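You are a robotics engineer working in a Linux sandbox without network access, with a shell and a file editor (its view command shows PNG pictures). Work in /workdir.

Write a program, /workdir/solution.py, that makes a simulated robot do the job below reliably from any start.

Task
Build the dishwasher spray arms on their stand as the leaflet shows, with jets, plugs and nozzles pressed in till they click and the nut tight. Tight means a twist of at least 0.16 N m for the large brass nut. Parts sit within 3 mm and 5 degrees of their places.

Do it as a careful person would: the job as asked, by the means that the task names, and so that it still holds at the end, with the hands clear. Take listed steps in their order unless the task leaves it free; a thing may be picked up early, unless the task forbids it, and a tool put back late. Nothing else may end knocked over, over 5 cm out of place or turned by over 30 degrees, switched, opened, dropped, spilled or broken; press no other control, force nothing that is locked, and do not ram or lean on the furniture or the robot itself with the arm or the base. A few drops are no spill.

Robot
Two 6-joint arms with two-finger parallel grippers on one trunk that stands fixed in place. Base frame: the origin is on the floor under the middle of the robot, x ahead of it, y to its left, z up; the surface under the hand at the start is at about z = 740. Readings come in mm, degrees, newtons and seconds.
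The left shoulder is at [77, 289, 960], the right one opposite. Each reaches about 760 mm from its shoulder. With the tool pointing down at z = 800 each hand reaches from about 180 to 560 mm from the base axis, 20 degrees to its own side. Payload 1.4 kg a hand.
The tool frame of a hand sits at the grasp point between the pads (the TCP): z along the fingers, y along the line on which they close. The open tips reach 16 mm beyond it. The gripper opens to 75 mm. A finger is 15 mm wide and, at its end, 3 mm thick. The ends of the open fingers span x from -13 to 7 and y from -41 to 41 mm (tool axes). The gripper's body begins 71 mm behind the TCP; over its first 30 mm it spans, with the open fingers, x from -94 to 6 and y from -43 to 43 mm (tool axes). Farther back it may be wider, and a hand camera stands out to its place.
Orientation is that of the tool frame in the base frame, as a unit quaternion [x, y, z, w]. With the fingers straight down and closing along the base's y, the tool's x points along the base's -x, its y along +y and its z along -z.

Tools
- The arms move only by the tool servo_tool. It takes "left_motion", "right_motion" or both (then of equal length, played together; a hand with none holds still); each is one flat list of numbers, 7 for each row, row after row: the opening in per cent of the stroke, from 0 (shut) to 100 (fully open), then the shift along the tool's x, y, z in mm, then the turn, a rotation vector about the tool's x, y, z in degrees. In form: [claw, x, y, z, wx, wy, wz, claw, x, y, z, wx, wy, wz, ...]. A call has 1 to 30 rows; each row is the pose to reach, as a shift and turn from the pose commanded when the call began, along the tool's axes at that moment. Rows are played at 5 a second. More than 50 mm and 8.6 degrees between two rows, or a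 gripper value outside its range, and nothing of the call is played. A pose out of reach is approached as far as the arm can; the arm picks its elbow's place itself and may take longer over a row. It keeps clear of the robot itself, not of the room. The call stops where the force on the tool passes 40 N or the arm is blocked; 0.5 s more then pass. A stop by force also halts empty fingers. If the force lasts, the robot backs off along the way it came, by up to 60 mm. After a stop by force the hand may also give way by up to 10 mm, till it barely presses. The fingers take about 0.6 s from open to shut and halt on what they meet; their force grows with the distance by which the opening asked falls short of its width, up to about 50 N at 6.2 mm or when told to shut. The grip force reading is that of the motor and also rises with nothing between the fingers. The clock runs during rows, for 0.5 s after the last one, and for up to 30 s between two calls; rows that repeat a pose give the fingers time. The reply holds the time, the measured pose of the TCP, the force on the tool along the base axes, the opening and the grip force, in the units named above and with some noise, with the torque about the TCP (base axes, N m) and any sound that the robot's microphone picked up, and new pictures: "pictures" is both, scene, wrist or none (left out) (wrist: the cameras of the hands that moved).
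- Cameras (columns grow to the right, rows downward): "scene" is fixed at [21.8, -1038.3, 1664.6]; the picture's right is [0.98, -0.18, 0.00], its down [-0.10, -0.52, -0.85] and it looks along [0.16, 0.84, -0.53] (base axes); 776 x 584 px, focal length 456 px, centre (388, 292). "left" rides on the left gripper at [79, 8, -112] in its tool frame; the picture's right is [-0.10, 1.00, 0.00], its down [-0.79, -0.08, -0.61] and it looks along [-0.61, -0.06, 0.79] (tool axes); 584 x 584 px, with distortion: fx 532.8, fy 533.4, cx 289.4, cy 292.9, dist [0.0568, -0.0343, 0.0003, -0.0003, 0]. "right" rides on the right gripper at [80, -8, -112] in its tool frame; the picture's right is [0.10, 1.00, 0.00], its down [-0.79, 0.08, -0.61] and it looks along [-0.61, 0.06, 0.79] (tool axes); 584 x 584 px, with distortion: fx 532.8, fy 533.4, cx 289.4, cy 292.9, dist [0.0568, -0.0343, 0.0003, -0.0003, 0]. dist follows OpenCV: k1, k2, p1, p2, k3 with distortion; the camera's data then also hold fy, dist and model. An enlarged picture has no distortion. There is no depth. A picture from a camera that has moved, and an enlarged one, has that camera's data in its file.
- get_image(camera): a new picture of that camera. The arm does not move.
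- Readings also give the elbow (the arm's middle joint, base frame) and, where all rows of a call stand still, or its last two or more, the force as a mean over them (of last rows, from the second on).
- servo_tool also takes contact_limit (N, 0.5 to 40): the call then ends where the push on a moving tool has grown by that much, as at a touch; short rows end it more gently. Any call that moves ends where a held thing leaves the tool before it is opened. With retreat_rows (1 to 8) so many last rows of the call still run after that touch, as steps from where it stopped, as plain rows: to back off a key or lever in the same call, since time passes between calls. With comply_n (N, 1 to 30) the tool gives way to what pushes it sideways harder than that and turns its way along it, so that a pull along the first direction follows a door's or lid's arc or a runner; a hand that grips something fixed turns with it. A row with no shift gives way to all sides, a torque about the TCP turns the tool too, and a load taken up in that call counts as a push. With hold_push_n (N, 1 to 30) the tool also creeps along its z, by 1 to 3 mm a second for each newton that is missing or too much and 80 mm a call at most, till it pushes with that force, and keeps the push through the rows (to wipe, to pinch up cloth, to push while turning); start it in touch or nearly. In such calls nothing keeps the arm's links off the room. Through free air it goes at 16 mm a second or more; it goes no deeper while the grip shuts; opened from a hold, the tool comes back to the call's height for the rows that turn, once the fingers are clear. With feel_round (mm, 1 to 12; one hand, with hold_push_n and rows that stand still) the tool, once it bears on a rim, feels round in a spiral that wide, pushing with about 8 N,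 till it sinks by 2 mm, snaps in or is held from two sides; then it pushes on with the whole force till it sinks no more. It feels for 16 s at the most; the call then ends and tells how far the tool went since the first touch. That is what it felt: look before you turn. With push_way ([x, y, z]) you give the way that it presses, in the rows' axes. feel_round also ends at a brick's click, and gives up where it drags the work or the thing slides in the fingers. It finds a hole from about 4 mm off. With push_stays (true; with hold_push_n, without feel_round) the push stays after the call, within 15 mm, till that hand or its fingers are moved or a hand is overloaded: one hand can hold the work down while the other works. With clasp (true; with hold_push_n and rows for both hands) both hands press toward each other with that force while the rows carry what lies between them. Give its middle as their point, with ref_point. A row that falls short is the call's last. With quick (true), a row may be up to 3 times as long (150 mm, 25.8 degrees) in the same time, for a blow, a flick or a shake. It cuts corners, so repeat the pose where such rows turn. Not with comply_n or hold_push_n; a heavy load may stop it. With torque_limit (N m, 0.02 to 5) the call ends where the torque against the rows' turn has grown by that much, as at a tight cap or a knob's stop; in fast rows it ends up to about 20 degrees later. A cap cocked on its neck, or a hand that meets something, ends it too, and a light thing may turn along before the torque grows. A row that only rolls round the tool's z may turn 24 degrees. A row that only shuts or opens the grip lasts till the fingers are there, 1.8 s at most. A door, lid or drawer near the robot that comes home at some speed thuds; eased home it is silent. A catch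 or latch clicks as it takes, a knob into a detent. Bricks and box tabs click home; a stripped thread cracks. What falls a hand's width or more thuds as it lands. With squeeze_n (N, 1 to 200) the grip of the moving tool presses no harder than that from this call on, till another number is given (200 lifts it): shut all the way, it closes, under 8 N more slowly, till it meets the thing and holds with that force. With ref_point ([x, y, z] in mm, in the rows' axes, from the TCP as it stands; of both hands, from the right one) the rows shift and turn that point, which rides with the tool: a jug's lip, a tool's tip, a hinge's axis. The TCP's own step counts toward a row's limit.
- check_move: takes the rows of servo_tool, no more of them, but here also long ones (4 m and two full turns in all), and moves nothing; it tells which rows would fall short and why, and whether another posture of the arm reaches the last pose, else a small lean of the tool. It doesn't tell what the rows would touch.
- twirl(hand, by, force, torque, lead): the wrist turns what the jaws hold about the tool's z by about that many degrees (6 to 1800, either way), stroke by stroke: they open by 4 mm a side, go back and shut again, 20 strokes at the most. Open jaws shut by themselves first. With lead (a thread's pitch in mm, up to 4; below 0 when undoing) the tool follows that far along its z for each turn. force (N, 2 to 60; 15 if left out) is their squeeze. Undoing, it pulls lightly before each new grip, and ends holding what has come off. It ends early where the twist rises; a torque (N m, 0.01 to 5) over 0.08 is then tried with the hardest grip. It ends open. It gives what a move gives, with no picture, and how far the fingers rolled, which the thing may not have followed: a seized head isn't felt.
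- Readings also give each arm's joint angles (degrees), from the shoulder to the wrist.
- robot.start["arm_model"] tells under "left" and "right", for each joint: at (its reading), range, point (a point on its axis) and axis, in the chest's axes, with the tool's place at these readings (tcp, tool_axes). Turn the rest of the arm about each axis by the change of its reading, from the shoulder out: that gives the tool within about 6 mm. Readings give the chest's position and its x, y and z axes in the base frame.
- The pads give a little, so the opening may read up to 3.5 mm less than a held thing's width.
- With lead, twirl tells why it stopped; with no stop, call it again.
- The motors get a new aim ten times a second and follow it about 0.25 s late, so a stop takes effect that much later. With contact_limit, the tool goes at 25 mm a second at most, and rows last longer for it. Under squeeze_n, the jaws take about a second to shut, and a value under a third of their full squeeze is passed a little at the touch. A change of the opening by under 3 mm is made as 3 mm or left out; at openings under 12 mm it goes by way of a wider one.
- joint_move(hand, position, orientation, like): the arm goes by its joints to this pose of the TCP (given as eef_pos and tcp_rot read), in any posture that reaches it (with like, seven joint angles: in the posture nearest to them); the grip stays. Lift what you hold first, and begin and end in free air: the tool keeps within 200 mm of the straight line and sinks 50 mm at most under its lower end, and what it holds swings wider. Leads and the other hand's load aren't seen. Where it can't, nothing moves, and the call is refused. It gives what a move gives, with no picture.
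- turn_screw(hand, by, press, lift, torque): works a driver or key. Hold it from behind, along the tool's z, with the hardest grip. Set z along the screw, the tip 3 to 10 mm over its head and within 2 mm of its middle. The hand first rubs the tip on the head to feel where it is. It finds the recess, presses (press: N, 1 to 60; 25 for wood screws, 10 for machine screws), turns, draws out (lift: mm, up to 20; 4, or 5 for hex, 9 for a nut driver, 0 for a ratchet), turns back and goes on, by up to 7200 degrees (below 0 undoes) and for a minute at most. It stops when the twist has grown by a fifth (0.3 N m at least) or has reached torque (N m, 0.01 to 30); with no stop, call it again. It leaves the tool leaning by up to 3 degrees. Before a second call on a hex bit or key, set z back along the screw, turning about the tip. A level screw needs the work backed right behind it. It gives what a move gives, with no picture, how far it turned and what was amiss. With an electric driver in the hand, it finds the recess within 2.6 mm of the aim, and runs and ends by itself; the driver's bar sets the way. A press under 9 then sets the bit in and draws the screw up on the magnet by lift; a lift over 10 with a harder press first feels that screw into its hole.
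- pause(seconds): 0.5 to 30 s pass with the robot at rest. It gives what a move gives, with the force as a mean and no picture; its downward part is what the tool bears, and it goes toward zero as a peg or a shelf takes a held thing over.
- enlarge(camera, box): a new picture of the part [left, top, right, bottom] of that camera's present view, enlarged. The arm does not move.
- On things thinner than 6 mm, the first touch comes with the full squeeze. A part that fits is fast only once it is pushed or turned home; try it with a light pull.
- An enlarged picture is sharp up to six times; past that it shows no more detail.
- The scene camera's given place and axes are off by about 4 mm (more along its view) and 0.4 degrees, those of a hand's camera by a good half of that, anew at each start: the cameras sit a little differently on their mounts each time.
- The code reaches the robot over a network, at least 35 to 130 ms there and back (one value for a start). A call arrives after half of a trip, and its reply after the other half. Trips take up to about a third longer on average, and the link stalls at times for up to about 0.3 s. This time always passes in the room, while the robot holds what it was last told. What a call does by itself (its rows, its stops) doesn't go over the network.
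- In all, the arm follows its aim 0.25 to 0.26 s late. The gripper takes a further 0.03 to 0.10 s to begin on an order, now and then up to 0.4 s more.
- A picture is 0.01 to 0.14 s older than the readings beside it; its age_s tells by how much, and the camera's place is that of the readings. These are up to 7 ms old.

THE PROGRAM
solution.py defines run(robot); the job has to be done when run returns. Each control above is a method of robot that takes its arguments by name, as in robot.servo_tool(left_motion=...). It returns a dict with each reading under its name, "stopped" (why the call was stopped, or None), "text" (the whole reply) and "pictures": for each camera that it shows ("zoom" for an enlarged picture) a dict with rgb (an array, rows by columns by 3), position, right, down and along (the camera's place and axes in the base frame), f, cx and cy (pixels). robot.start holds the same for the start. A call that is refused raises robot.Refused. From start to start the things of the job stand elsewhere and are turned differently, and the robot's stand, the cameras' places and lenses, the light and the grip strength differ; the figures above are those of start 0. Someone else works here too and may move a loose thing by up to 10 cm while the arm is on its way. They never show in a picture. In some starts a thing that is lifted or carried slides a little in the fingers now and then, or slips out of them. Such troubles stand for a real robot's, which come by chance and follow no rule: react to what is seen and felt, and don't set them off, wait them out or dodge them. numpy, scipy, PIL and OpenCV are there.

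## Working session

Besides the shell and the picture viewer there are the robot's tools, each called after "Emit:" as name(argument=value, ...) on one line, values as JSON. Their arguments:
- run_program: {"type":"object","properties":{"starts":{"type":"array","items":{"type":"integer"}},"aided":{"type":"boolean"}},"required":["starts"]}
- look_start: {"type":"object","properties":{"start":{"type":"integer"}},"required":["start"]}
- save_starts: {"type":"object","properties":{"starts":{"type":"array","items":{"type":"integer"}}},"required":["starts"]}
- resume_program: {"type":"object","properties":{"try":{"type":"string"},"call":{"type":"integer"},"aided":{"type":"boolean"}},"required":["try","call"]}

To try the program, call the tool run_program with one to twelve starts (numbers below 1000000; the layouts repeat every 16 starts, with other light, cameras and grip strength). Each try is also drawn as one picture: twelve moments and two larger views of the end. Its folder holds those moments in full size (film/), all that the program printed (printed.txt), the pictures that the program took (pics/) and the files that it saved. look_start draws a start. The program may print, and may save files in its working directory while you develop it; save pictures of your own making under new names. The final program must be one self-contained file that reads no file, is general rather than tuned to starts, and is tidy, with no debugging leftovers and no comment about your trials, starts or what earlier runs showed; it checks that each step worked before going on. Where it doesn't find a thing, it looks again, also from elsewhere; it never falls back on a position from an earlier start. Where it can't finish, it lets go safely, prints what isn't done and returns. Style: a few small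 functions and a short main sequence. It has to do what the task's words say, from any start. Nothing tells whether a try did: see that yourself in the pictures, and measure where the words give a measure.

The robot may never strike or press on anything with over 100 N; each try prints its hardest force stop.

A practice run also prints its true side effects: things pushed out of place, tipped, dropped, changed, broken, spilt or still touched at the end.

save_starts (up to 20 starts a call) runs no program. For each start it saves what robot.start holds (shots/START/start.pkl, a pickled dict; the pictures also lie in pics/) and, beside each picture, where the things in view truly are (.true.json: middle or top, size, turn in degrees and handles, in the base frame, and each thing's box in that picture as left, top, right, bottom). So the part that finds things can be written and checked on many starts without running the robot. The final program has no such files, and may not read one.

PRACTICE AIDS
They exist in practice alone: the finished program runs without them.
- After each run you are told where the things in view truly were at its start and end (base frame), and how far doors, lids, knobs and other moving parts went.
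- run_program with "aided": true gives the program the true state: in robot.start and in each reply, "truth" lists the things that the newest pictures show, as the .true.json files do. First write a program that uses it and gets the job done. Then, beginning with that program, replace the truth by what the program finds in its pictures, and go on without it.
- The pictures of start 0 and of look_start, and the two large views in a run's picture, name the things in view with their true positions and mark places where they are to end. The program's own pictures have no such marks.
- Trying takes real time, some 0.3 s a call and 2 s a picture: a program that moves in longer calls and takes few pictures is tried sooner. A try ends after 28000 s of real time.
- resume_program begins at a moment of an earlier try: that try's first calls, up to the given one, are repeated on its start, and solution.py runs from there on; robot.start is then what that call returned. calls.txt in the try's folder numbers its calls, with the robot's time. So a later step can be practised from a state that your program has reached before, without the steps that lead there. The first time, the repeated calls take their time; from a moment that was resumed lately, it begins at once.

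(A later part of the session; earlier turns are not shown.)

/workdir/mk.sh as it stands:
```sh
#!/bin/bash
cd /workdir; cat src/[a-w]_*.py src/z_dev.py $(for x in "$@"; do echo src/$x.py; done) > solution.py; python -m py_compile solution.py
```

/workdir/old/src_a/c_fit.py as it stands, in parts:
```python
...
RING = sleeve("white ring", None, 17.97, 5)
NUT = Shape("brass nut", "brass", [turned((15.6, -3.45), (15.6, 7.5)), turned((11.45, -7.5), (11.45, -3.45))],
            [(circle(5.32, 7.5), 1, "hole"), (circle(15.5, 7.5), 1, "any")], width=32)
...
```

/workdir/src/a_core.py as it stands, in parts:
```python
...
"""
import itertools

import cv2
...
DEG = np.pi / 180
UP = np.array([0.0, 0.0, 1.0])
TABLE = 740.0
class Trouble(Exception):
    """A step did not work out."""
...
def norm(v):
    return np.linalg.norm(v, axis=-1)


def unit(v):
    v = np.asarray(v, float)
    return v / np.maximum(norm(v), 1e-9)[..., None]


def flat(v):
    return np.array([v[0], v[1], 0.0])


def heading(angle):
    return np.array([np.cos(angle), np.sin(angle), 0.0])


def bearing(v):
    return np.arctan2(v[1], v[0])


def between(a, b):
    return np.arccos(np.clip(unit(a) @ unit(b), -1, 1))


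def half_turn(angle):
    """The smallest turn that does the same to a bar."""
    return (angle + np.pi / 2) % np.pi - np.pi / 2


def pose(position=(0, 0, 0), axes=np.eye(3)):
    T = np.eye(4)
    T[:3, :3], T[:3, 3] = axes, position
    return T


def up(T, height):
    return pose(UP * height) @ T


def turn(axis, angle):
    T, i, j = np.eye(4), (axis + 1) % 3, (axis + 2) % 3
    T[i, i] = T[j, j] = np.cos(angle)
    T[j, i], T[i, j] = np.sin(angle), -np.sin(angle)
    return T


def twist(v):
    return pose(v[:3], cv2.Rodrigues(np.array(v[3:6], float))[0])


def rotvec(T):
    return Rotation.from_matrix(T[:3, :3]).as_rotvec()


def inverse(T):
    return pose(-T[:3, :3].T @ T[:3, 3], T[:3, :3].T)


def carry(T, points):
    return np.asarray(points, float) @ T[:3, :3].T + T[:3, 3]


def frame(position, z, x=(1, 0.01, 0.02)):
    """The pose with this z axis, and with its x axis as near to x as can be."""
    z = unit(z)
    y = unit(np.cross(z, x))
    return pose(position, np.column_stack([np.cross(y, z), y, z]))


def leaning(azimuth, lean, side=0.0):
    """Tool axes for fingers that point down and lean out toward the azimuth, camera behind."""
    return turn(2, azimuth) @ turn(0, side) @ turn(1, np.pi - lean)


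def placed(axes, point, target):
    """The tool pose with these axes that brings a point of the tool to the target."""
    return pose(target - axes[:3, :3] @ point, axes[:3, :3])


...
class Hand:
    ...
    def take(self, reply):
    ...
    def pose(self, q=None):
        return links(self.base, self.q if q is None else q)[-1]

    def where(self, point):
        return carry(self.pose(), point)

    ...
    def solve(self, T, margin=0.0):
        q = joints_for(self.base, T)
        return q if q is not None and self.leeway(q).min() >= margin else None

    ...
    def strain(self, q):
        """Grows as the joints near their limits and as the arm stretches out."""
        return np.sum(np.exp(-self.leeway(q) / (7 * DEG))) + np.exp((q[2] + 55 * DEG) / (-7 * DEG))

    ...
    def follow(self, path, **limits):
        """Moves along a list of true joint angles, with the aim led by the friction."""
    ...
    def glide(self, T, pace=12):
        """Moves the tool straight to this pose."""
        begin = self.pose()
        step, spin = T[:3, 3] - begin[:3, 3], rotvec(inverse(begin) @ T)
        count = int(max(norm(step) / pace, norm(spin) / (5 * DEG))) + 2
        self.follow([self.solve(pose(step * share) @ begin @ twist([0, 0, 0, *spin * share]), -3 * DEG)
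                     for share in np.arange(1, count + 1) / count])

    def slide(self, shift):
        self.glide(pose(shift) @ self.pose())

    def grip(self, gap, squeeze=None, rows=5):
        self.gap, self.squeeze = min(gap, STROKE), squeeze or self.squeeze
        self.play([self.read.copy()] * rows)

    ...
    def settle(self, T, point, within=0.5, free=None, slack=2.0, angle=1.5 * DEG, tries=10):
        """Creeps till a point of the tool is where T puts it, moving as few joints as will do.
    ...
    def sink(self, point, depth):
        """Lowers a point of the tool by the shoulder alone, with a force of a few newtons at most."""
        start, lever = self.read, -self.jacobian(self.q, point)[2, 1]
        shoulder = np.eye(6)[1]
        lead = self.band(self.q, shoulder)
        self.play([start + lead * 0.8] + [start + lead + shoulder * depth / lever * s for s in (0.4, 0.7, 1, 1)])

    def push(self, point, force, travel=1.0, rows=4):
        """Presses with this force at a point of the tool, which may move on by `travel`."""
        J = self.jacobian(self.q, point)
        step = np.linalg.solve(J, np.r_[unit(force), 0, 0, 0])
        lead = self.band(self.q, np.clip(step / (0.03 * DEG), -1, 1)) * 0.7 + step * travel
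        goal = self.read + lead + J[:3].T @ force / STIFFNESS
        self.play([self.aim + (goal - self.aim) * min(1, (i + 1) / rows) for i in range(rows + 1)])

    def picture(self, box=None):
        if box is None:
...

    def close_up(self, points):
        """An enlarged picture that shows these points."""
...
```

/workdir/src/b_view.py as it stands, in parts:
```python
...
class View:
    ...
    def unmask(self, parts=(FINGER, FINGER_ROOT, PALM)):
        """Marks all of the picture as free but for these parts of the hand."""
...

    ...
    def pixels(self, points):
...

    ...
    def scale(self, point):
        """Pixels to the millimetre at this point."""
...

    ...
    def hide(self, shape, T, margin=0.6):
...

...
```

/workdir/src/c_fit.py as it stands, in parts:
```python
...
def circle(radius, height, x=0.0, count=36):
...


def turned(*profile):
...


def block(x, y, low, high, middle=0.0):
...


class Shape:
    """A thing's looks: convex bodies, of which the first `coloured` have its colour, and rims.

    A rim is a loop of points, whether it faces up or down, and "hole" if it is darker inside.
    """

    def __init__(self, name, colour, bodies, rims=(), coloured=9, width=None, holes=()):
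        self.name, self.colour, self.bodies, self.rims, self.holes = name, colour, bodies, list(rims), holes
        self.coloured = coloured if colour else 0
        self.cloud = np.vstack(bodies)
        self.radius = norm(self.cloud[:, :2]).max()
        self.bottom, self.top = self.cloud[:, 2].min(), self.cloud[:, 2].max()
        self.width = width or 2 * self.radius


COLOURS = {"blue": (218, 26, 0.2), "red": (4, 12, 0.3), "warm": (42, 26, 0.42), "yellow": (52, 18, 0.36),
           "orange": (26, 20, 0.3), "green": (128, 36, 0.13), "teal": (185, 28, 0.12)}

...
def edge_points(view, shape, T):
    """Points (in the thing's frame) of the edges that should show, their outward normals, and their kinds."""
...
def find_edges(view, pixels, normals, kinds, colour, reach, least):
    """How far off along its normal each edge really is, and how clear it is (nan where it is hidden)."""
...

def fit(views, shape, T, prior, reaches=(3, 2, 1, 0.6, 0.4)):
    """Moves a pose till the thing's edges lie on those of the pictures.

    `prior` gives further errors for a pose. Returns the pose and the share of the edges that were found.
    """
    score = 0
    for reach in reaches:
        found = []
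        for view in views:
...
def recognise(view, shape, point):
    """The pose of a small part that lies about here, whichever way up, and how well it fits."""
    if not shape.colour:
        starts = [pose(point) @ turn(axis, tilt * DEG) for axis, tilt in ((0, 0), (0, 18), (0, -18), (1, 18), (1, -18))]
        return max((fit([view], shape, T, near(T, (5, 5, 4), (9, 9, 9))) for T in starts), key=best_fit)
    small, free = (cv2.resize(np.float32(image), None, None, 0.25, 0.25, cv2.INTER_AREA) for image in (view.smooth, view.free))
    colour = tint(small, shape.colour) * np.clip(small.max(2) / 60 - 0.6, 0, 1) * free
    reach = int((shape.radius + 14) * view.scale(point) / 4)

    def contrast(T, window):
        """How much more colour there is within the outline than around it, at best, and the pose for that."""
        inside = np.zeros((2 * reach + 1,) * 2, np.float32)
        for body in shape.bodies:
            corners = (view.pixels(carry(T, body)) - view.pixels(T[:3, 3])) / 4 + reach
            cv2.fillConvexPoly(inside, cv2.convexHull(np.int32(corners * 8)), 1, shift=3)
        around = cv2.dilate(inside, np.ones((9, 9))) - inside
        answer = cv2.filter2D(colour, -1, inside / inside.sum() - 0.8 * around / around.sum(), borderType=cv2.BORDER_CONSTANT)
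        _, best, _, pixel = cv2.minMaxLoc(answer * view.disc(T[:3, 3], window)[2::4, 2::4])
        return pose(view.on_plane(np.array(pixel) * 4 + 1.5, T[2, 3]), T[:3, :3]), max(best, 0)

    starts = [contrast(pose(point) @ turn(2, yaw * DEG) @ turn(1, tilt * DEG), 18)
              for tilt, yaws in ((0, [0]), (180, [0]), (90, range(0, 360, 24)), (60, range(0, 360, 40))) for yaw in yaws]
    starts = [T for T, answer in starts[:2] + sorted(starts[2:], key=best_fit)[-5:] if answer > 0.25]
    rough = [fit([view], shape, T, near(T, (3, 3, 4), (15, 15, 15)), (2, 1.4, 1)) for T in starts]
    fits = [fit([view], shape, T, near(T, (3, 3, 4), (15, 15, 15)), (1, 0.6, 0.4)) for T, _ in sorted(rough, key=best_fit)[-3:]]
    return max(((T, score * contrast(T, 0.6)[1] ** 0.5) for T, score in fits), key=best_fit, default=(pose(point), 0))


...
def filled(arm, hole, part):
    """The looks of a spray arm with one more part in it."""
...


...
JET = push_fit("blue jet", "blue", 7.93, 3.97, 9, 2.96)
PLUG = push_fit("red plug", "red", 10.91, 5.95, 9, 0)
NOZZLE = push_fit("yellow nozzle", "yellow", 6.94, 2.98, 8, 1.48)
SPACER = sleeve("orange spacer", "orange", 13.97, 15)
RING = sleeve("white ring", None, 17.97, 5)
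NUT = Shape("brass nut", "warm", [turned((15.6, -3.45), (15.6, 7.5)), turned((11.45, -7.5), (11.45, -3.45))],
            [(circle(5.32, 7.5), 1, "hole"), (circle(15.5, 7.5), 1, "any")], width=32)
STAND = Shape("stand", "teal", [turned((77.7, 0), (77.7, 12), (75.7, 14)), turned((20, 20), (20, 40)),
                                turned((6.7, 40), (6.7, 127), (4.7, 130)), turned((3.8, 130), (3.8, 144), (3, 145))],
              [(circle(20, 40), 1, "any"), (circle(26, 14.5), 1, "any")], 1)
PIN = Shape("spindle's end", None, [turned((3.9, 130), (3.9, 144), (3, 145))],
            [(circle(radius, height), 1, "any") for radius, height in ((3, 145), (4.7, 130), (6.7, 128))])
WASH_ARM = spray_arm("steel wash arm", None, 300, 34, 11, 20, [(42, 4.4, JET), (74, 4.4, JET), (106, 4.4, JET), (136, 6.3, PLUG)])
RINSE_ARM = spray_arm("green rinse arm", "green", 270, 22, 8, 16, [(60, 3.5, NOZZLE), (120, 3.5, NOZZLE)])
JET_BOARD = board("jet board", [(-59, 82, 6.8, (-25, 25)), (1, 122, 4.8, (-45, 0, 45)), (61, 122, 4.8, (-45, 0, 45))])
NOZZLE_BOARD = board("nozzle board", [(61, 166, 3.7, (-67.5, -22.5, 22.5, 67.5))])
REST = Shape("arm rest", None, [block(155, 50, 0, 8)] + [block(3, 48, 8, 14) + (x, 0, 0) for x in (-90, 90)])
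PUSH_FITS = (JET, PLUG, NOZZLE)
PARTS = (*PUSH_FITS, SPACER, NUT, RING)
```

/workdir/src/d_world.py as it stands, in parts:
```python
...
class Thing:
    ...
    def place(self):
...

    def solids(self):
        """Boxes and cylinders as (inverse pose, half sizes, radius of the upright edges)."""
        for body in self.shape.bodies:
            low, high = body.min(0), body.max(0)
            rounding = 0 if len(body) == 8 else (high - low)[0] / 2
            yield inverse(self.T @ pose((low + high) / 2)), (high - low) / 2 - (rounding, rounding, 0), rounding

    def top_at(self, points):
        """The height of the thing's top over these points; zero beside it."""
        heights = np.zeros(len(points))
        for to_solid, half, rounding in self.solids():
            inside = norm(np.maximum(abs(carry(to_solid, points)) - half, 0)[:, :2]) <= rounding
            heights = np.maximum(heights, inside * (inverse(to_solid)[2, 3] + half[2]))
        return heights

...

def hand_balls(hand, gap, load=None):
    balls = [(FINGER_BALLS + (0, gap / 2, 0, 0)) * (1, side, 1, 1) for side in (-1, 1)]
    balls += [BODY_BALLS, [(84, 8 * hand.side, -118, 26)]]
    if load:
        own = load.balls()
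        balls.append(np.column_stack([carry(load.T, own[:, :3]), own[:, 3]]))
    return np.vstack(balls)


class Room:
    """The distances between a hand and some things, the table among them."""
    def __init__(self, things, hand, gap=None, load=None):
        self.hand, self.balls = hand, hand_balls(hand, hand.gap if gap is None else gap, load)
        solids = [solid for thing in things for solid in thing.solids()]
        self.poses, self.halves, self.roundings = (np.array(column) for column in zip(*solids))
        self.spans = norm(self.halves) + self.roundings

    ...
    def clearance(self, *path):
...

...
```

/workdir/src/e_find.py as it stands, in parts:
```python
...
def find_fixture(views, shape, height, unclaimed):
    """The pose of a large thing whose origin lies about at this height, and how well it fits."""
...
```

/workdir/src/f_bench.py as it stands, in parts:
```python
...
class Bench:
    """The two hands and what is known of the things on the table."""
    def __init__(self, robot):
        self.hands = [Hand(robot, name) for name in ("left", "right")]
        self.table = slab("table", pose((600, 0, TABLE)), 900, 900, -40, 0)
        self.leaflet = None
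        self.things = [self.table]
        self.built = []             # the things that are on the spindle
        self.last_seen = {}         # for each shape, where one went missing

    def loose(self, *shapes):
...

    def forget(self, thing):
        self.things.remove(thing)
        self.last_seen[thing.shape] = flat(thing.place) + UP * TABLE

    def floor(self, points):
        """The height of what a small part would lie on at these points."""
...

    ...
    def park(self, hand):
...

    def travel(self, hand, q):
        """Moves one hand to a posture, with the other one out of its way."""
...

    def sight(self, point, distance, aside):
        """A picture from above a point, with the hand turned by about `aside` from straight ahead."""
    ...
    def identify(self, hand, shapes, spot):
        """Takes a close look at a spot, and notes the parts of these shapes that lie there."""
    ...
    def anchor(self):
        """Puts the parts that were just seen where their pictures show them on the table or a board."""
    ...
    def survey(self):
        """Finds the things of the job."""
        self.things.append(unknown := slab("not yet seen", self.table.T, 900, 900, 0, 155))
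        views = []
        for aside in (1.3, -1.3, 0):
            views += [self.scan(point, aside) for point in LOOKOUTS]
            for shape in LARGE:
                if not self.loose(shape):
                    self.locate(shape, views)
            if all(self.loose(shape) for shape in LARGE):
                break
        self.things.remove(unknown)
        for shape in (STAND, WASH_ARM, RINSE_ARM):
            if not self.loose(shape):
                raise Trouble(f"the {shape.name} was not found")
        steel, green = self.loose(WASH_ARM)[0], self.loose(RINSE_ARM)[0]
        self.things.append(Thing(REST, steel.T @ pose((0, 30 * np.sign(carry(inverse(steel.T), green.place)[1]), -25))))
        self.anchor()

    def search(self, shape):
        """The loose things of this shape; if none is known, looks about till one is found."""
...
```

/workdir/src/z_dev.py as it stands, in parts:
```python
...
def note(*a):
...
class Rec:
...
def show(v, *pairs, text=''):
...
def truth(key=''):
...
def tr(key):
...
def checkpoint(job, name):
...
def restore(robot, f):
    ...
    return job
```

View /workdir/v/m.png

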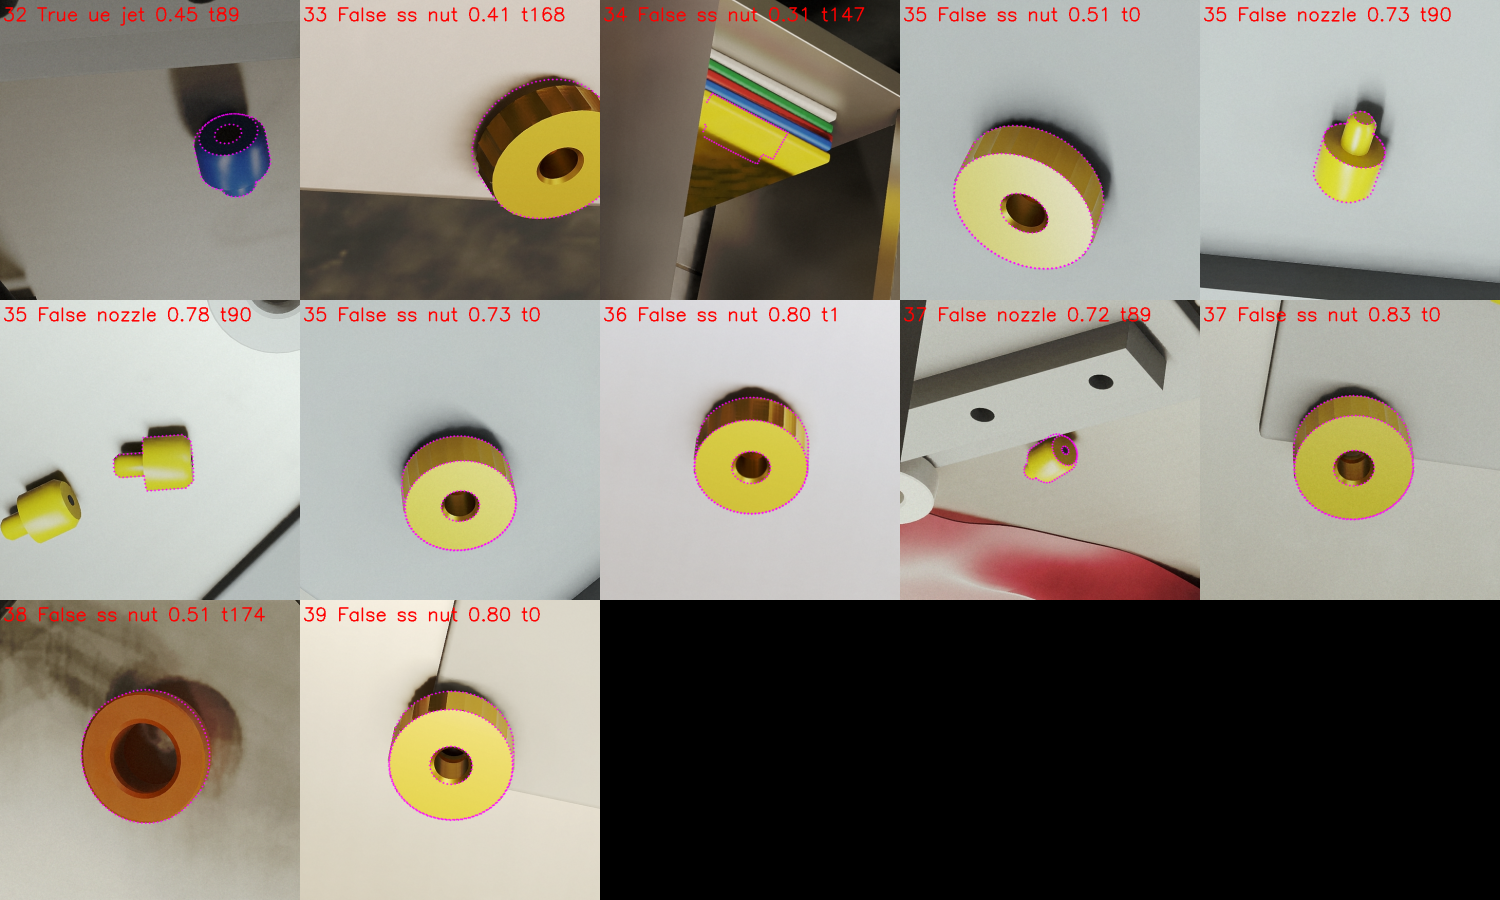

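```bash
cd /workdir; python - <<'E'
s=open('src/c_fit.py').read()
s=s.replace('"orange": (26, 20, 0.3), ','"orange": (26, 20, 0.3), "brass": (48, 17, 0.3), ').replace('Shape("brass nut", "warm"','Shape("brass nut", "brass"')
s=s.replace('''    return max(((T, score * contrast(T, 0.6)[1] ** 0.5) for T, score in fits), key=best_fit, default=(pose(point), 0))''','''    fits = [(T, score * contrast(T, 0.6)[1] ** 0.5 * (0.8 if shape is NUT and T[2, 2] < 0 else 1)) for T, score in fits]
    return max(fits, key=best_fit, default=(pose(point), 0))''')
open('src/c_fit.py','w').write(s)
E
cat > src/g_plan.py <<'E'


# ---------------------------------------------------------------- choosing how to hold things

PINCH = np.array([2.0, 0.0, 11.5])      # where the fingertips hold small things
Goal = collections.namedtuple("Goal", "place leans azimuths heights")
Grasp = collections.namedtuple("Grasp", "cost hand held gap")


def holding(shape, lean):
    """A thing's pose in the tool's frame, when the fingers lean like this against its axis."""
    if shape in PUSH_FITS and abs(lean) < 65 * DEG:
        return inverse(placed(leaning(0, lean), np.array([-2, 0, 16]), UP * -1))
    depth = PINCH if shape.top < 7.9 else np.array([0, 0, 6])
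    return inverse(placed(leaning(0, lean), depth, UP * max(shape.top - 6, 0) / 2 * (abs(lean) < 40 * DEG)))


def squared(shape, held):
    """A pose in the tool's frame as the jaws leave it: in the middle, and square to the pads."""
    if abs(held[1, 2]) > 0.7:
        way = np.array([0, np.sign(held[1, 2]), 0])
        return frame(held[:3, 3] * (1, 0, 1) - way * (shape.top + shape.bottom) / 2, way, held[:3, 0])
    return frame(held[:3, 3] * (1, 0, 1), held[:3, 2] * (1, 0, 1), held[:3, 0])


def width_held(shape, held):
    return shape.top - shape.bottom if abs(held[1, 2]) > 0.7 else shape.width


def tool_poses(thing, lean):
    """The tool poses that take a thing with this lean against its axis, or end to end if lean is None."""
    shape, T = thing.shape, thing.T
    if lean is None:
        middle = carry(T, UP * (shape.top + shape.bottom) / 2)
        return [placed(leaning(bearing(T[:3, 2]) + side * np.pi / 2, lean * DEG), PINCH, middle)
                for side in (-1, 1) for lean in (0, 20) if abs(T[2, 2]) < 0.2]
    if shape.holes:
        roll = np.arcsin(T[2, 1])
        turns = [turn(0, -roll * share) @ turn(2, spin) for spin in (0, np.pi) for share in ((0, 0.4) if abs(roll) > 0.15 else (1,))]
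    elif abs(T[2, 2]) > 0.9:
        turns = [turn(2, spin * DEG) for spin in range(0, 360, 15)]
    else:
        turns = [turn(2, bearing(T[2, :3]) + spin * DEG) for spin in (0, 180, 14, -14, 166, 194)]
    poses = [T @ spin @ inverse(holding(shape, lean)) for spin in turns]
    return [tool for tool in poses if tool[2, 2] < -0.55]


class Planner:
    """Weighs the ways to take one thing and to bring it to its goal."""

    def __init__(self, bench, shape, goal):
        self.bench, self.shape, self.goal = bench, shape, goal
        self.onward = {(hand, lean): cost for hand in bench.hands for lean, extra in goal.leans.items()
                       if (cost := extra + self.setting(hand, holding(shape, lean * DEG))[0]) < np.inf}

    def setting(self, hand, held):
        """The best tool pose that holds the thing upright at the goal, after its cost."""
        room = Room(self.bench.things, hand, self.shape.width + (4 if self.shape in PUSH_FITS else 10))
        if self.shape.holes:
            room.balls = np.vstack([room.balls, [ball for ball in held_balls(Thing(self.shape, held)) if norm(ball[:3]) > 50]])
        tools = [upright(held, self.goal.place, azimuth) for azimuth in self.goal.azimuths]
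        return min(((room.cost(tool, self.goal.heights), tool) for tool in tools), key=cheapest)

    def grasps(self, thing, options, least=0.0):
        """For each (hand, lean) that can take the thing as it lies, the best grasp."""
        found, rooms = {}, {}
        for hand, lean in options:
            final = lean is not None and self.shape in PUSH_FITS and abs(lean) < 65
            for tool, (spare, extra) in itertools.product(tool_poses(thing, lean and lean * DEG), ((11, 0), (5, 0.5))):
                gap = width_held(self.shape, inverse(tool) @ thing.T) + spare
                if hand.solve(tool, 3 * DEG) is None:
                    continue
                if (hand, gap) not in rooms:
                    rooms[hand, gap] = Room([other for other in self.bench.things if other is not self.subject], hand, gap)
                for rise in (0,) if final else (0, 1.5, 3):
                    cost = rooms[hand, gap].cost(up(tool, rise), least=least) + extra + 0.2 * rise + 2 * tool[2, 1] ** 2
                    if cost < found.get((hand, lean), (np.inf,))[0]:
                        found[hand, lean] = Grasp(cost, hand, inverse(up(tool, rise)) @ thing.T, gap)
                    if cost < 2:
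                        break
        return found

    def direct(self, thing, subject=None):
        """The best grasp that takes the thing straight to the goal; its cost is that of the whole way."""
        self.subject = subject or thing
        ways = [grasp._replace(cost=grasp.cost + self.onward[option]) for option, grasp in self.grasps(thing, self.onward).items()]
        return min(ways, key=cheapest, default=Grasp(np.inf, None, None, 0))

    def detour(self, thing, grasps=None):
        """The best way to lay the thing down elsewhere first: (cost, grasp, the tool's pose there)."""
        self.subject = thing
        options = list(itertools.product(self.bench.hands, [*range(-135, 136, 15), None]))
        grasps = grasps or (self.grasps(thing, options) or self.grasps(thing, options, -2.5)).values()
        others = [other for other in self.bench.things if other is not thing]
        spots, known, ways = clear_spots(self.bench, others), {}, [(np.inf, None, None)]
        for grasp in sorted(grasps, key=cheapest):
            room, held = Room(others, grasp.hand, grasp.gap), squared(self.shape, grasp.held)
            tried = [way for way in ways[1:] if way[1].hand is grasp.hand]
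            if len({id(way[1]) for way in tried}) >= 3 or grasp.cost > min(ways, key=cheapest)[0]:
                continue
            for (index, spot), azimuth in itertools.product(enumerate(spots), range(0, 360, 20)):
                tool, resting = laid_down(self.shape, held, spot, azimuth * DEG)
                cost = np.inf if tool is None else grasp.cost + room.cost(tool)
                if cost < np.inf:
                    key = index, round(bearing(resting[:3, 2]) / (10 * DEG)) * (resting[2, 2] < 0.5), round(resting[2, 2])
                    if key not in known:
                        known[key] = min(self.direct(Thing(self.shape, resting), thing).cost, 9 + abs(spot[1]) / 200)
                    ways.append((cost + known[key], grasp, tool))
        return min(ways, key=cheapest)


def upright(held, place, azimuth):
    """The tool pose that holds a thing upright at a place, with the fingers in the plane of this azimuth."""
    return pose(place) @ turn(2, azimuth - bearing(inverse(held)[:3, 1]) + np.pi / 2) @ inverse(held)


def laid_down(shape, held, spot, azimuth):
    """The tool pose that lays a held part down on a spot, and the pose that the part comes to rest in."""
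    slope = np.arctan2(*(leaning(0, 0) @ held)[[0, 2], 2])
    if abs(held[1, 2]) > 0.7:
        leans = [10 * DEG]
    elif shape in PUSH_FITS:
        leans = [slope - np.sign(slope) * tilt * DEG for tilt in (90, 105)]
    else:
        leans = [slope] + [half_turn(slope)] * (shape is not NUT) + [slope - np.sign(slope) * np.pi / 2] * (held[2, 2] > 0)
    lean = next((lean for lean in leans if -33 * DEG < lean < 47 * DEG), min(leans, key=abs))
    if abs(lean) > 50 * DEG:
        return None, None
    axes = leaning(azimuth, lean)
    part = pose(spot, (axes @ held)[:3, :3])
    axis = part[:3, 2]
    resting = pose(spot) if abs(axis[2]) > 0.9 else frame(spot, flat(axis), UP)
    part, resting = (up(T, spot[2] - carry(T, shape.cloud)[:, 2].min()) for T in (part, resting))
    return up(part, 1.2) @ inverse(held), resting


def clear_spots(bench, things):
    """Some level places, well inside the table and apart from each other, where a part can be laid down."""
    corners = np.vstack([carry(thing.T, thing.shape.bodies[0]) for thing in bench.loose(STAND, JET_BOARD, NOZZLE_BOARD, REST)])
    hull = cv2.convexHull(np.float32(corners[:, :2]))
    grid = np.array([(x, y, 0.0) for x in range(240, 700, 12) for y in range(-520, 560, 12)
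                     if cv2.pointPolygonTest(hull, (x, y), True) > 24])
    grid[:, 2] = bench.floor(grid)
    room = np.zeros(len(grid))
    for radius in (20, 27, 35, 45):
        level = np.all([abs(bench.floor(grid + step) - grid[:, 2]) < 1 for step in circle(radius, 0, count=20)], axis=0)
        room += level * (room == (radius > 20) * room.max())
    for thing in things:
        if thing.shape in PARTS or thing.shape.holes or thing.shape is STAND:
            near = [norm((grid - point)[:, :2]) for point in carry(thing.T, thing.shape.cloud[::4])]
            line = carry(thing.T, np.outer(np.linspace(-1, 1, 21), (thing.shape.radius, 0, 0)))
            room[np.min(near + [norm((grid - point)[:, :2]) - 12 for point in line], axis=0) < 30] = 0
    spots = []
    for index in np.argsort(abs(grid[:, 1]) / 300 - room):
        if room[index] and all(norm(grid[index] - spot) > 75 for spot in spots):
            spots.append(grid[index])
    return spots[:14]
E
cat > src/h_handle.py <<'E'


# ---------------------------------------------------------------- taking things and laying them down

def refit(bench, hand, thing):
    """Measures a loose thing from close by, and forgets it if it is no longer there."""
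    shape = thing.shape
    view = hand.close_up(carry(thing.T, block(1, 1, -1, 1) * min(shape.radius * 1.1 + 12, 60)))
    T, score = fit([view], shape, thing.T, near(thing.T, (4, 4, 1.5), (5, 5, 5)), (5, 3, 2, 1, 0.6, 0.4))
    if score < 0.5 and shape in PARTS:
        again, sure = recognise(view, shape, thing.place)
        if sure > max(score, 0.42) and between(again[:3, 2], thing.T[:3, 2]) < 15 * DEG and norm(again[:3, 3] - thing.place) < 9:
            T, score = frame(again[:3, 3], again[:3, 2], thing.T[:3, 0]), sure
    note('refit', shape.name, T[:3, 3], T[:3, 3] - thing.place, rotvec(T @ inverse(thing.T)) / DEG, score); show(view, (shape, T), text='refit %.2f' % score)  #D
    if score < 0.4:
        bench.forget(thing)
        raise Trouble(f"the {shape.name} is not where it was")
    thing.T = T


def refit_load(hand, view=None):
    """Measures how the held thing sits in the fingers, and gives the picture with the thing masked."""
    load = hand.load
    if abs(hand.opening + 1.5 - width_held(load.shape, load.T)) > 4.5:
        raise Trouble(f"the {load.shape.name} is not held properly")
    view = view or hand.close_up(carry(hand.pose() @ load.T, block(1, 1, -1, 1) * min(load.shape.radius * 1.2 + 8, 45)))
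    view.unmask(())
    start, fits = view.tool @ load.T, []
    for x, z, tilt in ((0, 0, 0), (0, 3, 0), (3, 0, 0), (-3, 0, 0), (0, 0, 15), (0, 0, -15), (0, 6, 0)):
        T = view.tool @ pose(load.place + (x, 0, z)) @ turn(1, tilt * DEG) @ pose(axes=load.T[:3, :3])
        fits.append(fit([view], load.shape, T, near(T, (2, 0.8, 2), (1, 4, 1), view.tool[:3, :3]), (2.5, 1.5, 1, 0.6, 0.4, 0.3)))
        if fits[-1][1] > 0.55:
            break
    T, score = max(fits, key=best_fit)
    note('load', load.shape.name, carry(inverse(view.tool), T[:3, 3]), carry(inverse(view.tool), T[:3, 3]) - load.place, rotvec(inverse(view.tool) @ T @ inverse(load.T)) / DEG, score, len(fits), hand.opening); view.load = (load.shape, T)  #D
    if score < 0.3:
        show(view, view.load, text='bad load %.2f' % score)  #D
        raise Trouble(f"the {load.shape.name} is not held properly")
    load.T = inverse(view.tool) @ T
    view.unmask()
    view.hide(load.shape, T)
    return view


def pick(bench, thing, grasp):
    hand, hand.gap = grasp.hand, grasp.gap
    bench.travel(hand, hand.solve(up(thing.T @ inverse(grasp.held), 45)))
    refit(bench, hand, thing)
    tool = thing.T @ inverse(grasp.held)
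    hand.glide(up(tool, 16))
    hand.settle(up(tool, 16), PINCH, 1.4, UP, 3, tries=4)
    hand.glide(up(tool, 1.5), pace=6)
    left = hand.settle(tool, PINCH, 1.0, tool[:3, 1], 2, tries=4)
    hand.grip(0, 200)
    note('gripped', hand.name, left, hand.opening, (hand.pose() - tool)[:3, 3])  #D
    bench.forget(thing)
    hand.load = Thing(thing.shape, squared(thing.shape, inverse(hand.pose()) @ thing.T))
    if abs(hand.opening + 1.5 - width_held(thing.shape, grasp.held)) > 4:
        hand.load = None
        hand.grip(grasp.gap)
    hand.slide(UP * 40)
    if not hand.load:
        raise Trouble(f"the fingers missed the {thing.shape.name}")
    v = refit_load(hand)
    show(v, v.load, text='load')  #D


def release(hand, spare=10):
    """Opens the fingers and draws them back. Gives the thing as it was let go."""
    thing = hand.load
    gap, thing.T, hand.load = width_held(thing.shape, thing.T) + spare, hand.pose() @ thing.T, None
    hand.grip(gap)
    hand.slide(unit(UP - hand.pose()[:3, 2]) * 45)
    return thing


def lay_down(bench, grasp, tool):
    """Lays the held part down where the planned grasp would have put it, and finds it again."""
    hand, shape = grasp.hand, grasp.hand.load.shape
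    planned = tool @ squared(shape, grasp.held)
    lowest = carry(planned, shape.cloud)[:, 2].min()
    tool = up(tool, max(lowest - carry(tool @ hand.load.T, shape.cloud)[:, 2].min(), -1))
    bench.travel(hand, hand.solve(up(tool, 40)))
    hand.glide(up(tool, 1), pace=7)
    hand.settle(tool, PINCH, 2.0, tries=2)
    spot = release(hand, grasp.gap - width_held(shape, grasp.held)).place
    bench.last_seen[shape] = spot
    bench.identify(hand, [shape], spot)
    bench.anchor()


def fetch(bench, shape, goal):
    """Gets a thing into a hand so that it can be brought to the goal. Gives the hand and its pose there."""
    for _ in range(6):
        hand = next((hand for hand in bench.hands if hand.load), None)
        things = [] if hand else bench.search(shape)
        planner = Planner(bench, shape, goal)
        if hand:
            cost, tool = planner.setting(hand, hand.load.T)
            lean = np.arctan2(hand.load.T[0, 2], -hand.load.T[2, 2]) / DEG
            note('setting', hand.name, cost, lean)  #D
            if cost < np.inf and min(goal.leans) - 14 < lean < max(goal.leans) + 14:
                return hand, tool
            _, grasp, tool = planner.detour(hand.load, [Grasp(0, hand, hand.load.T, width_held(shape, hand.load.T) + 8)])
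        else:
            grasp, thing = min(((planner.direct(thing), thing) for thing in things), key=lambda way: way[0].cost)
            tool, best = None, grasp.cost - 1.5
            note('direct', shape.name, thing.place, grasp.cost, grasp.hand and grasp.hand.name)  #D
            for other in sorted(things, key=lambda thing: norm(thing.place - goal.place)) * (shape in PARTS):
                if best > 3.5 + 6 * (tool is not None) and (way := planner.detour(other))[0] < best:
                    (best, grasp, tool), thing = way, other
                    note('detour', thing.place, best, grasp.cost, grasp.hand.name, tool[:3, 3])  #D
            if grasp.hand is None:
                raise Trouble(f"no way was found to take the {shape.name}")
            pick(bench, thing, grasp)
        if tool is not None:
            lay_down(bench, grasp, tool)
        elif hand:
            raise Trouble(f"no place was found for the {shape.name}")
    raise Trouble(f"the {shape.name} could not be turned the right way")
E
cat > src/i_build.py <<'E'


# ---------------------------------------------------------------- threading things on the spindle

SEATS = (45, 61, 87, 110, 123, 135.5)       # the middles of what is on the spindle, over the table
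ALL_ROUND = np.arange(0, 360, 10) * DEG


def move_stand(bench, place):
    """Takes note of where the stand, with all that is on it, has been seen."""
    stand = bench.stand
    shift = pose(flat(place - stand.place))
    for thing in [stand] + bench.built:
        thing.T = shift @ thing.T


def find_stand(bench):
    """Looks for the stand and the arms on it from above, in case that they have moved."""
    for aside in (0.6, -0.6, 1.3, -1.3):
        view = bench.sight(bench.stand.place + UP * 50, 340, aside)
        T, score = find_fixture([view], STAND, TABLE, lambda points: norm(points - bench.stand.place) < 160)
        note('find stand', score)  #D
        if score > 0.2:
            move_stand(bench, T[:3, 3])
            return find_angles(bench, view)
    raise Trouble("the stand was not found")


def spindle_end(bench, hand):
    """Where the top of the spindle is, seen past the thing in the hand."""
    start = bench.stand.T
    view = refit_load(hand, hand.close_up(np.vstack([carry(start, block(16, 16, 95, 150)), hand.where(hand.load.place + block(20, 20, -20, 20))])))
    if len(bench.built) == 5:
        T, _ = fit([view], RING, up(start, 123), near(up(start, 123), (4, 4, 2), (0.3, 0.3, 0.3)), (5, 3, 2, 1, 0.6, 0.4))
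        start, shape, prior = up(T, -123), PIN, near(up(T, -123), (0.5, 0.5, 0.3), (0.1, 0.1, 0.1))
    else:
        shape, prior = SPINDLE, near(start, (4, 4, 0.4), (0.1, 0.1, 0.1))
    shifts = [pose(view.camera[:3, 0] * x + view.camera[:3, 1] * y) for x, y in ((0, 0), (-4, 0), (4, 0), (0, -3), (0, 3))]
    T, score = max((fit([view], shape, shift @ start, prior, (3, 2, 1, 0.6, 0.4)) for shift in shifts), key=best_fit)
    note('spindle', T[:3, 3], T[:3, 3] - bench.stand.place, score); show(view, view.load, (shape, T), text='spindle %.2f' % score)  #D
    if score < 0.3:
        raise Trouble("the spindle is not where it was")
    return T[:3, 3]


def over_spindle(bench, shape, leans, seat):
    """Holds a thing just over the spindle. Gives the hand and its poses for the thing's heights."""
    clear = 146.5 - shape.bottom
    goal = Goal(bench.stand.place + UP * seat, leans, ALL_ROUND, np.linspace(2, clear + 8 - seat, 5))
    hand, tool = fetch(bench, shape, goal)
    azimuth = bearing(tool[:3, 1]) - np.pi / 2
    asides = [heading(azimuth + side) * (30 if shape.holes else 24) for side in (np.pi / 2, -np.pi / 2)]
    aside = min(asides, key=lambda aside: norm(goal.place + aside - hand.base))
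    bench.travel(hand, hand.solve(upright(hand.load.T, bench.stand.place + UP * (clear + 4) + aside, azimuth)))
    foot = spindle_end(bench, hand)
    return hand, lambda height: upright(hand.load.T, foot + UP * height, azimuth)


def thread(bench, shape):
    """Slides a ring, the spacer or a spray arm down the spindle."""
    seat, clear = SEATS[len(bench.built)], 146.5 - shape.bottom
    hand, tool = over_spindle(bench, shape, {lean: abs(lean - 35) / 25 for lean in range(25, 51, 5) if lean < 50 or not shape.holes}, seat)
    entered = max(116 - shape.bottom, seat + 1)
    ahead = unit(flat(hand.pose()[:3, 2]))
    for shift in (0, 3, -3, 6, -6):
        hand.glide(pose(ahead * shift) @ tool(clear + 3), pace=8)
        hand.settle(pose(ahead * shift) @ tool(clear + 2), hand.load.place, 1.2, UP, 2.5, tries=4)
        hand.glide(pose(ahead * shift / 2) @ tool(entered), pace=5)
        v = refit_load(hand)
        miss = hand.where(hand.load.place) - carry(tool(entered), hand.load.place)
        note('entered', shift, miss, hand.reply[hand.name + '_wrist_force']); show(v, v.load, text='entered')  #D
        if miss[2] < 5:
            break
        hand.slide(UP * (clear + 3 - entered - miss[2]))
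    else:
        raise Trouble(f"the {shape.name} does not go on the spindle")
    if entered > seat + 2:
        hand.glide(tool(seat + 1), pace=7)
    note('down', hand.where(hand.load.place) - bench.stand.place, hand.reply[hand.name + '_wrist_force'])  #D
    thing = release(hand)
    thing.T = frame(bench.stand.place + UP * seat, UP, thing.T[:3, 0])
    view = hand.close_up(carry(thing.T, block(60 if shape.holes else 24, 24, -24, 24)))
    fits = [fit([view], shape, up(thing.T, rise), near(up(thing.T, rise), (3, 3, 3), (3, 3, 3))) for rise in (0, -4, 4)]
    T, score = max(fits, key=best_fit)
    note('seated', T[:3, 3] - thing.place, T[:3, 2], score); show(view, (shape, T), text='seated %.2f' % score); tr(shape.name[-4:] + '|stand')  #D
    if score < 0.25 or abs(T[2, 3] - thing.place[2]) > 6:
        raise Trouble(f"the {shape.name} does not sit in its place")
    thing.T = frame(thing.place, UP, T[:3, 0])
    bench.things.append(thing)
    bench.built.append(thing)


# ---------------------------------------------------------------- turning the spray arms

def find_angles(bench, view):
    """Measures which way the spray arms point, the upper one first."""
    for arm in bench.arms()[::-1]:
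        starts = [pose(arm.place) @ turn(2, bearing(arm.T[:3, 0]) + angle * DEG) for angle in range(-88, 92, 4)]
        starts = sorted(starts, key=lambda T: clearness(view, arm.shape, T, 4))[-3:]
        T, score = max((fit([view], arm.shape, T, near(T, (1.5, 1.5, 0.5), (0.7, 0.7, 3)), (5, 3, 1.5, 1)) for T in starts), key=best_fit)
        note('angle', arm.shape.name, bearing(T[:3, 0]) / DEG, (T - arm.T)[:3, 3], score); show(view, (arm.shape, T), text='angle %.2f' % score)  #D
        if score > 0.25:
            arm.T = frame(arm.place, UP, T[:3, 0])
        elif arm is bench.arms()[-1]:
            raise Trouble(f"the {arm.shape.name} was not seen on the stand")
        view.hide(arm.shape, arm.T, 2)


def pushes(bench, arm, start, angle):
    """The ways to push an arm round by an angle with the shut fingertips: (cost, hand, path)."""
    way, level = np.sign(angle), arm.place + UP * (arm.shape.top - 12)
    after = Thing(arm.shape, arm.T @ turn(2, angle))
    for hand, end, lean, aside in itertools.product(bench.hands, (0, np.pi), (20, 45), (-40, 0, 40)):
        axes = leaning(bearing(arm.place - hand.base) + aside * DEG, lean * DEG)

        def posture(turned, height=0):
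            return hand.solve(placed(axes, PINCH + (0, 0, 3), level + heading(start + end + turned) * 90 + UP * height), 3 * DEG)

        def lag(thing, turned, gap, heights):
            """How far behind the bar the fingertips are when they have this gap to it."""
            room = Room([bench.table, thing], hand, 0)
            for behind in np.arange(8, 40, 1.5) * DEG:
                path = [posture(turned - way * behind, height) for height in heights]
                if all(q is not None for q in path) and room.clearance(*path) > gap:
                    return behind
            return np.nan

        if any(posture(turned) is None for turned in (-way * 0.4, angle - way * 0.25)):
            continue
        first, last = -way * lag(arm, 0, 7, (0, 15, 30)), angle - way * lag(after, angle, 0, (0,))
        if np.isnan(first + last):
            continue
        path = [posture(first, height) for height in (45, 30, 18, 8)]
        path += [posture(turned) for turned in np.linspace(first, last, int(abs(last - first) / (5 * DEG)) + 3)]
        path += [posture(last - way * 0.1, height) for height in (0, 15, 30, 45)]
        if all(q is not None for q in path):
            gap = Room([thing for thing in bench.things if thing is not arm], hand, 0).clearance(*path[::2])
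            if gap > 3:
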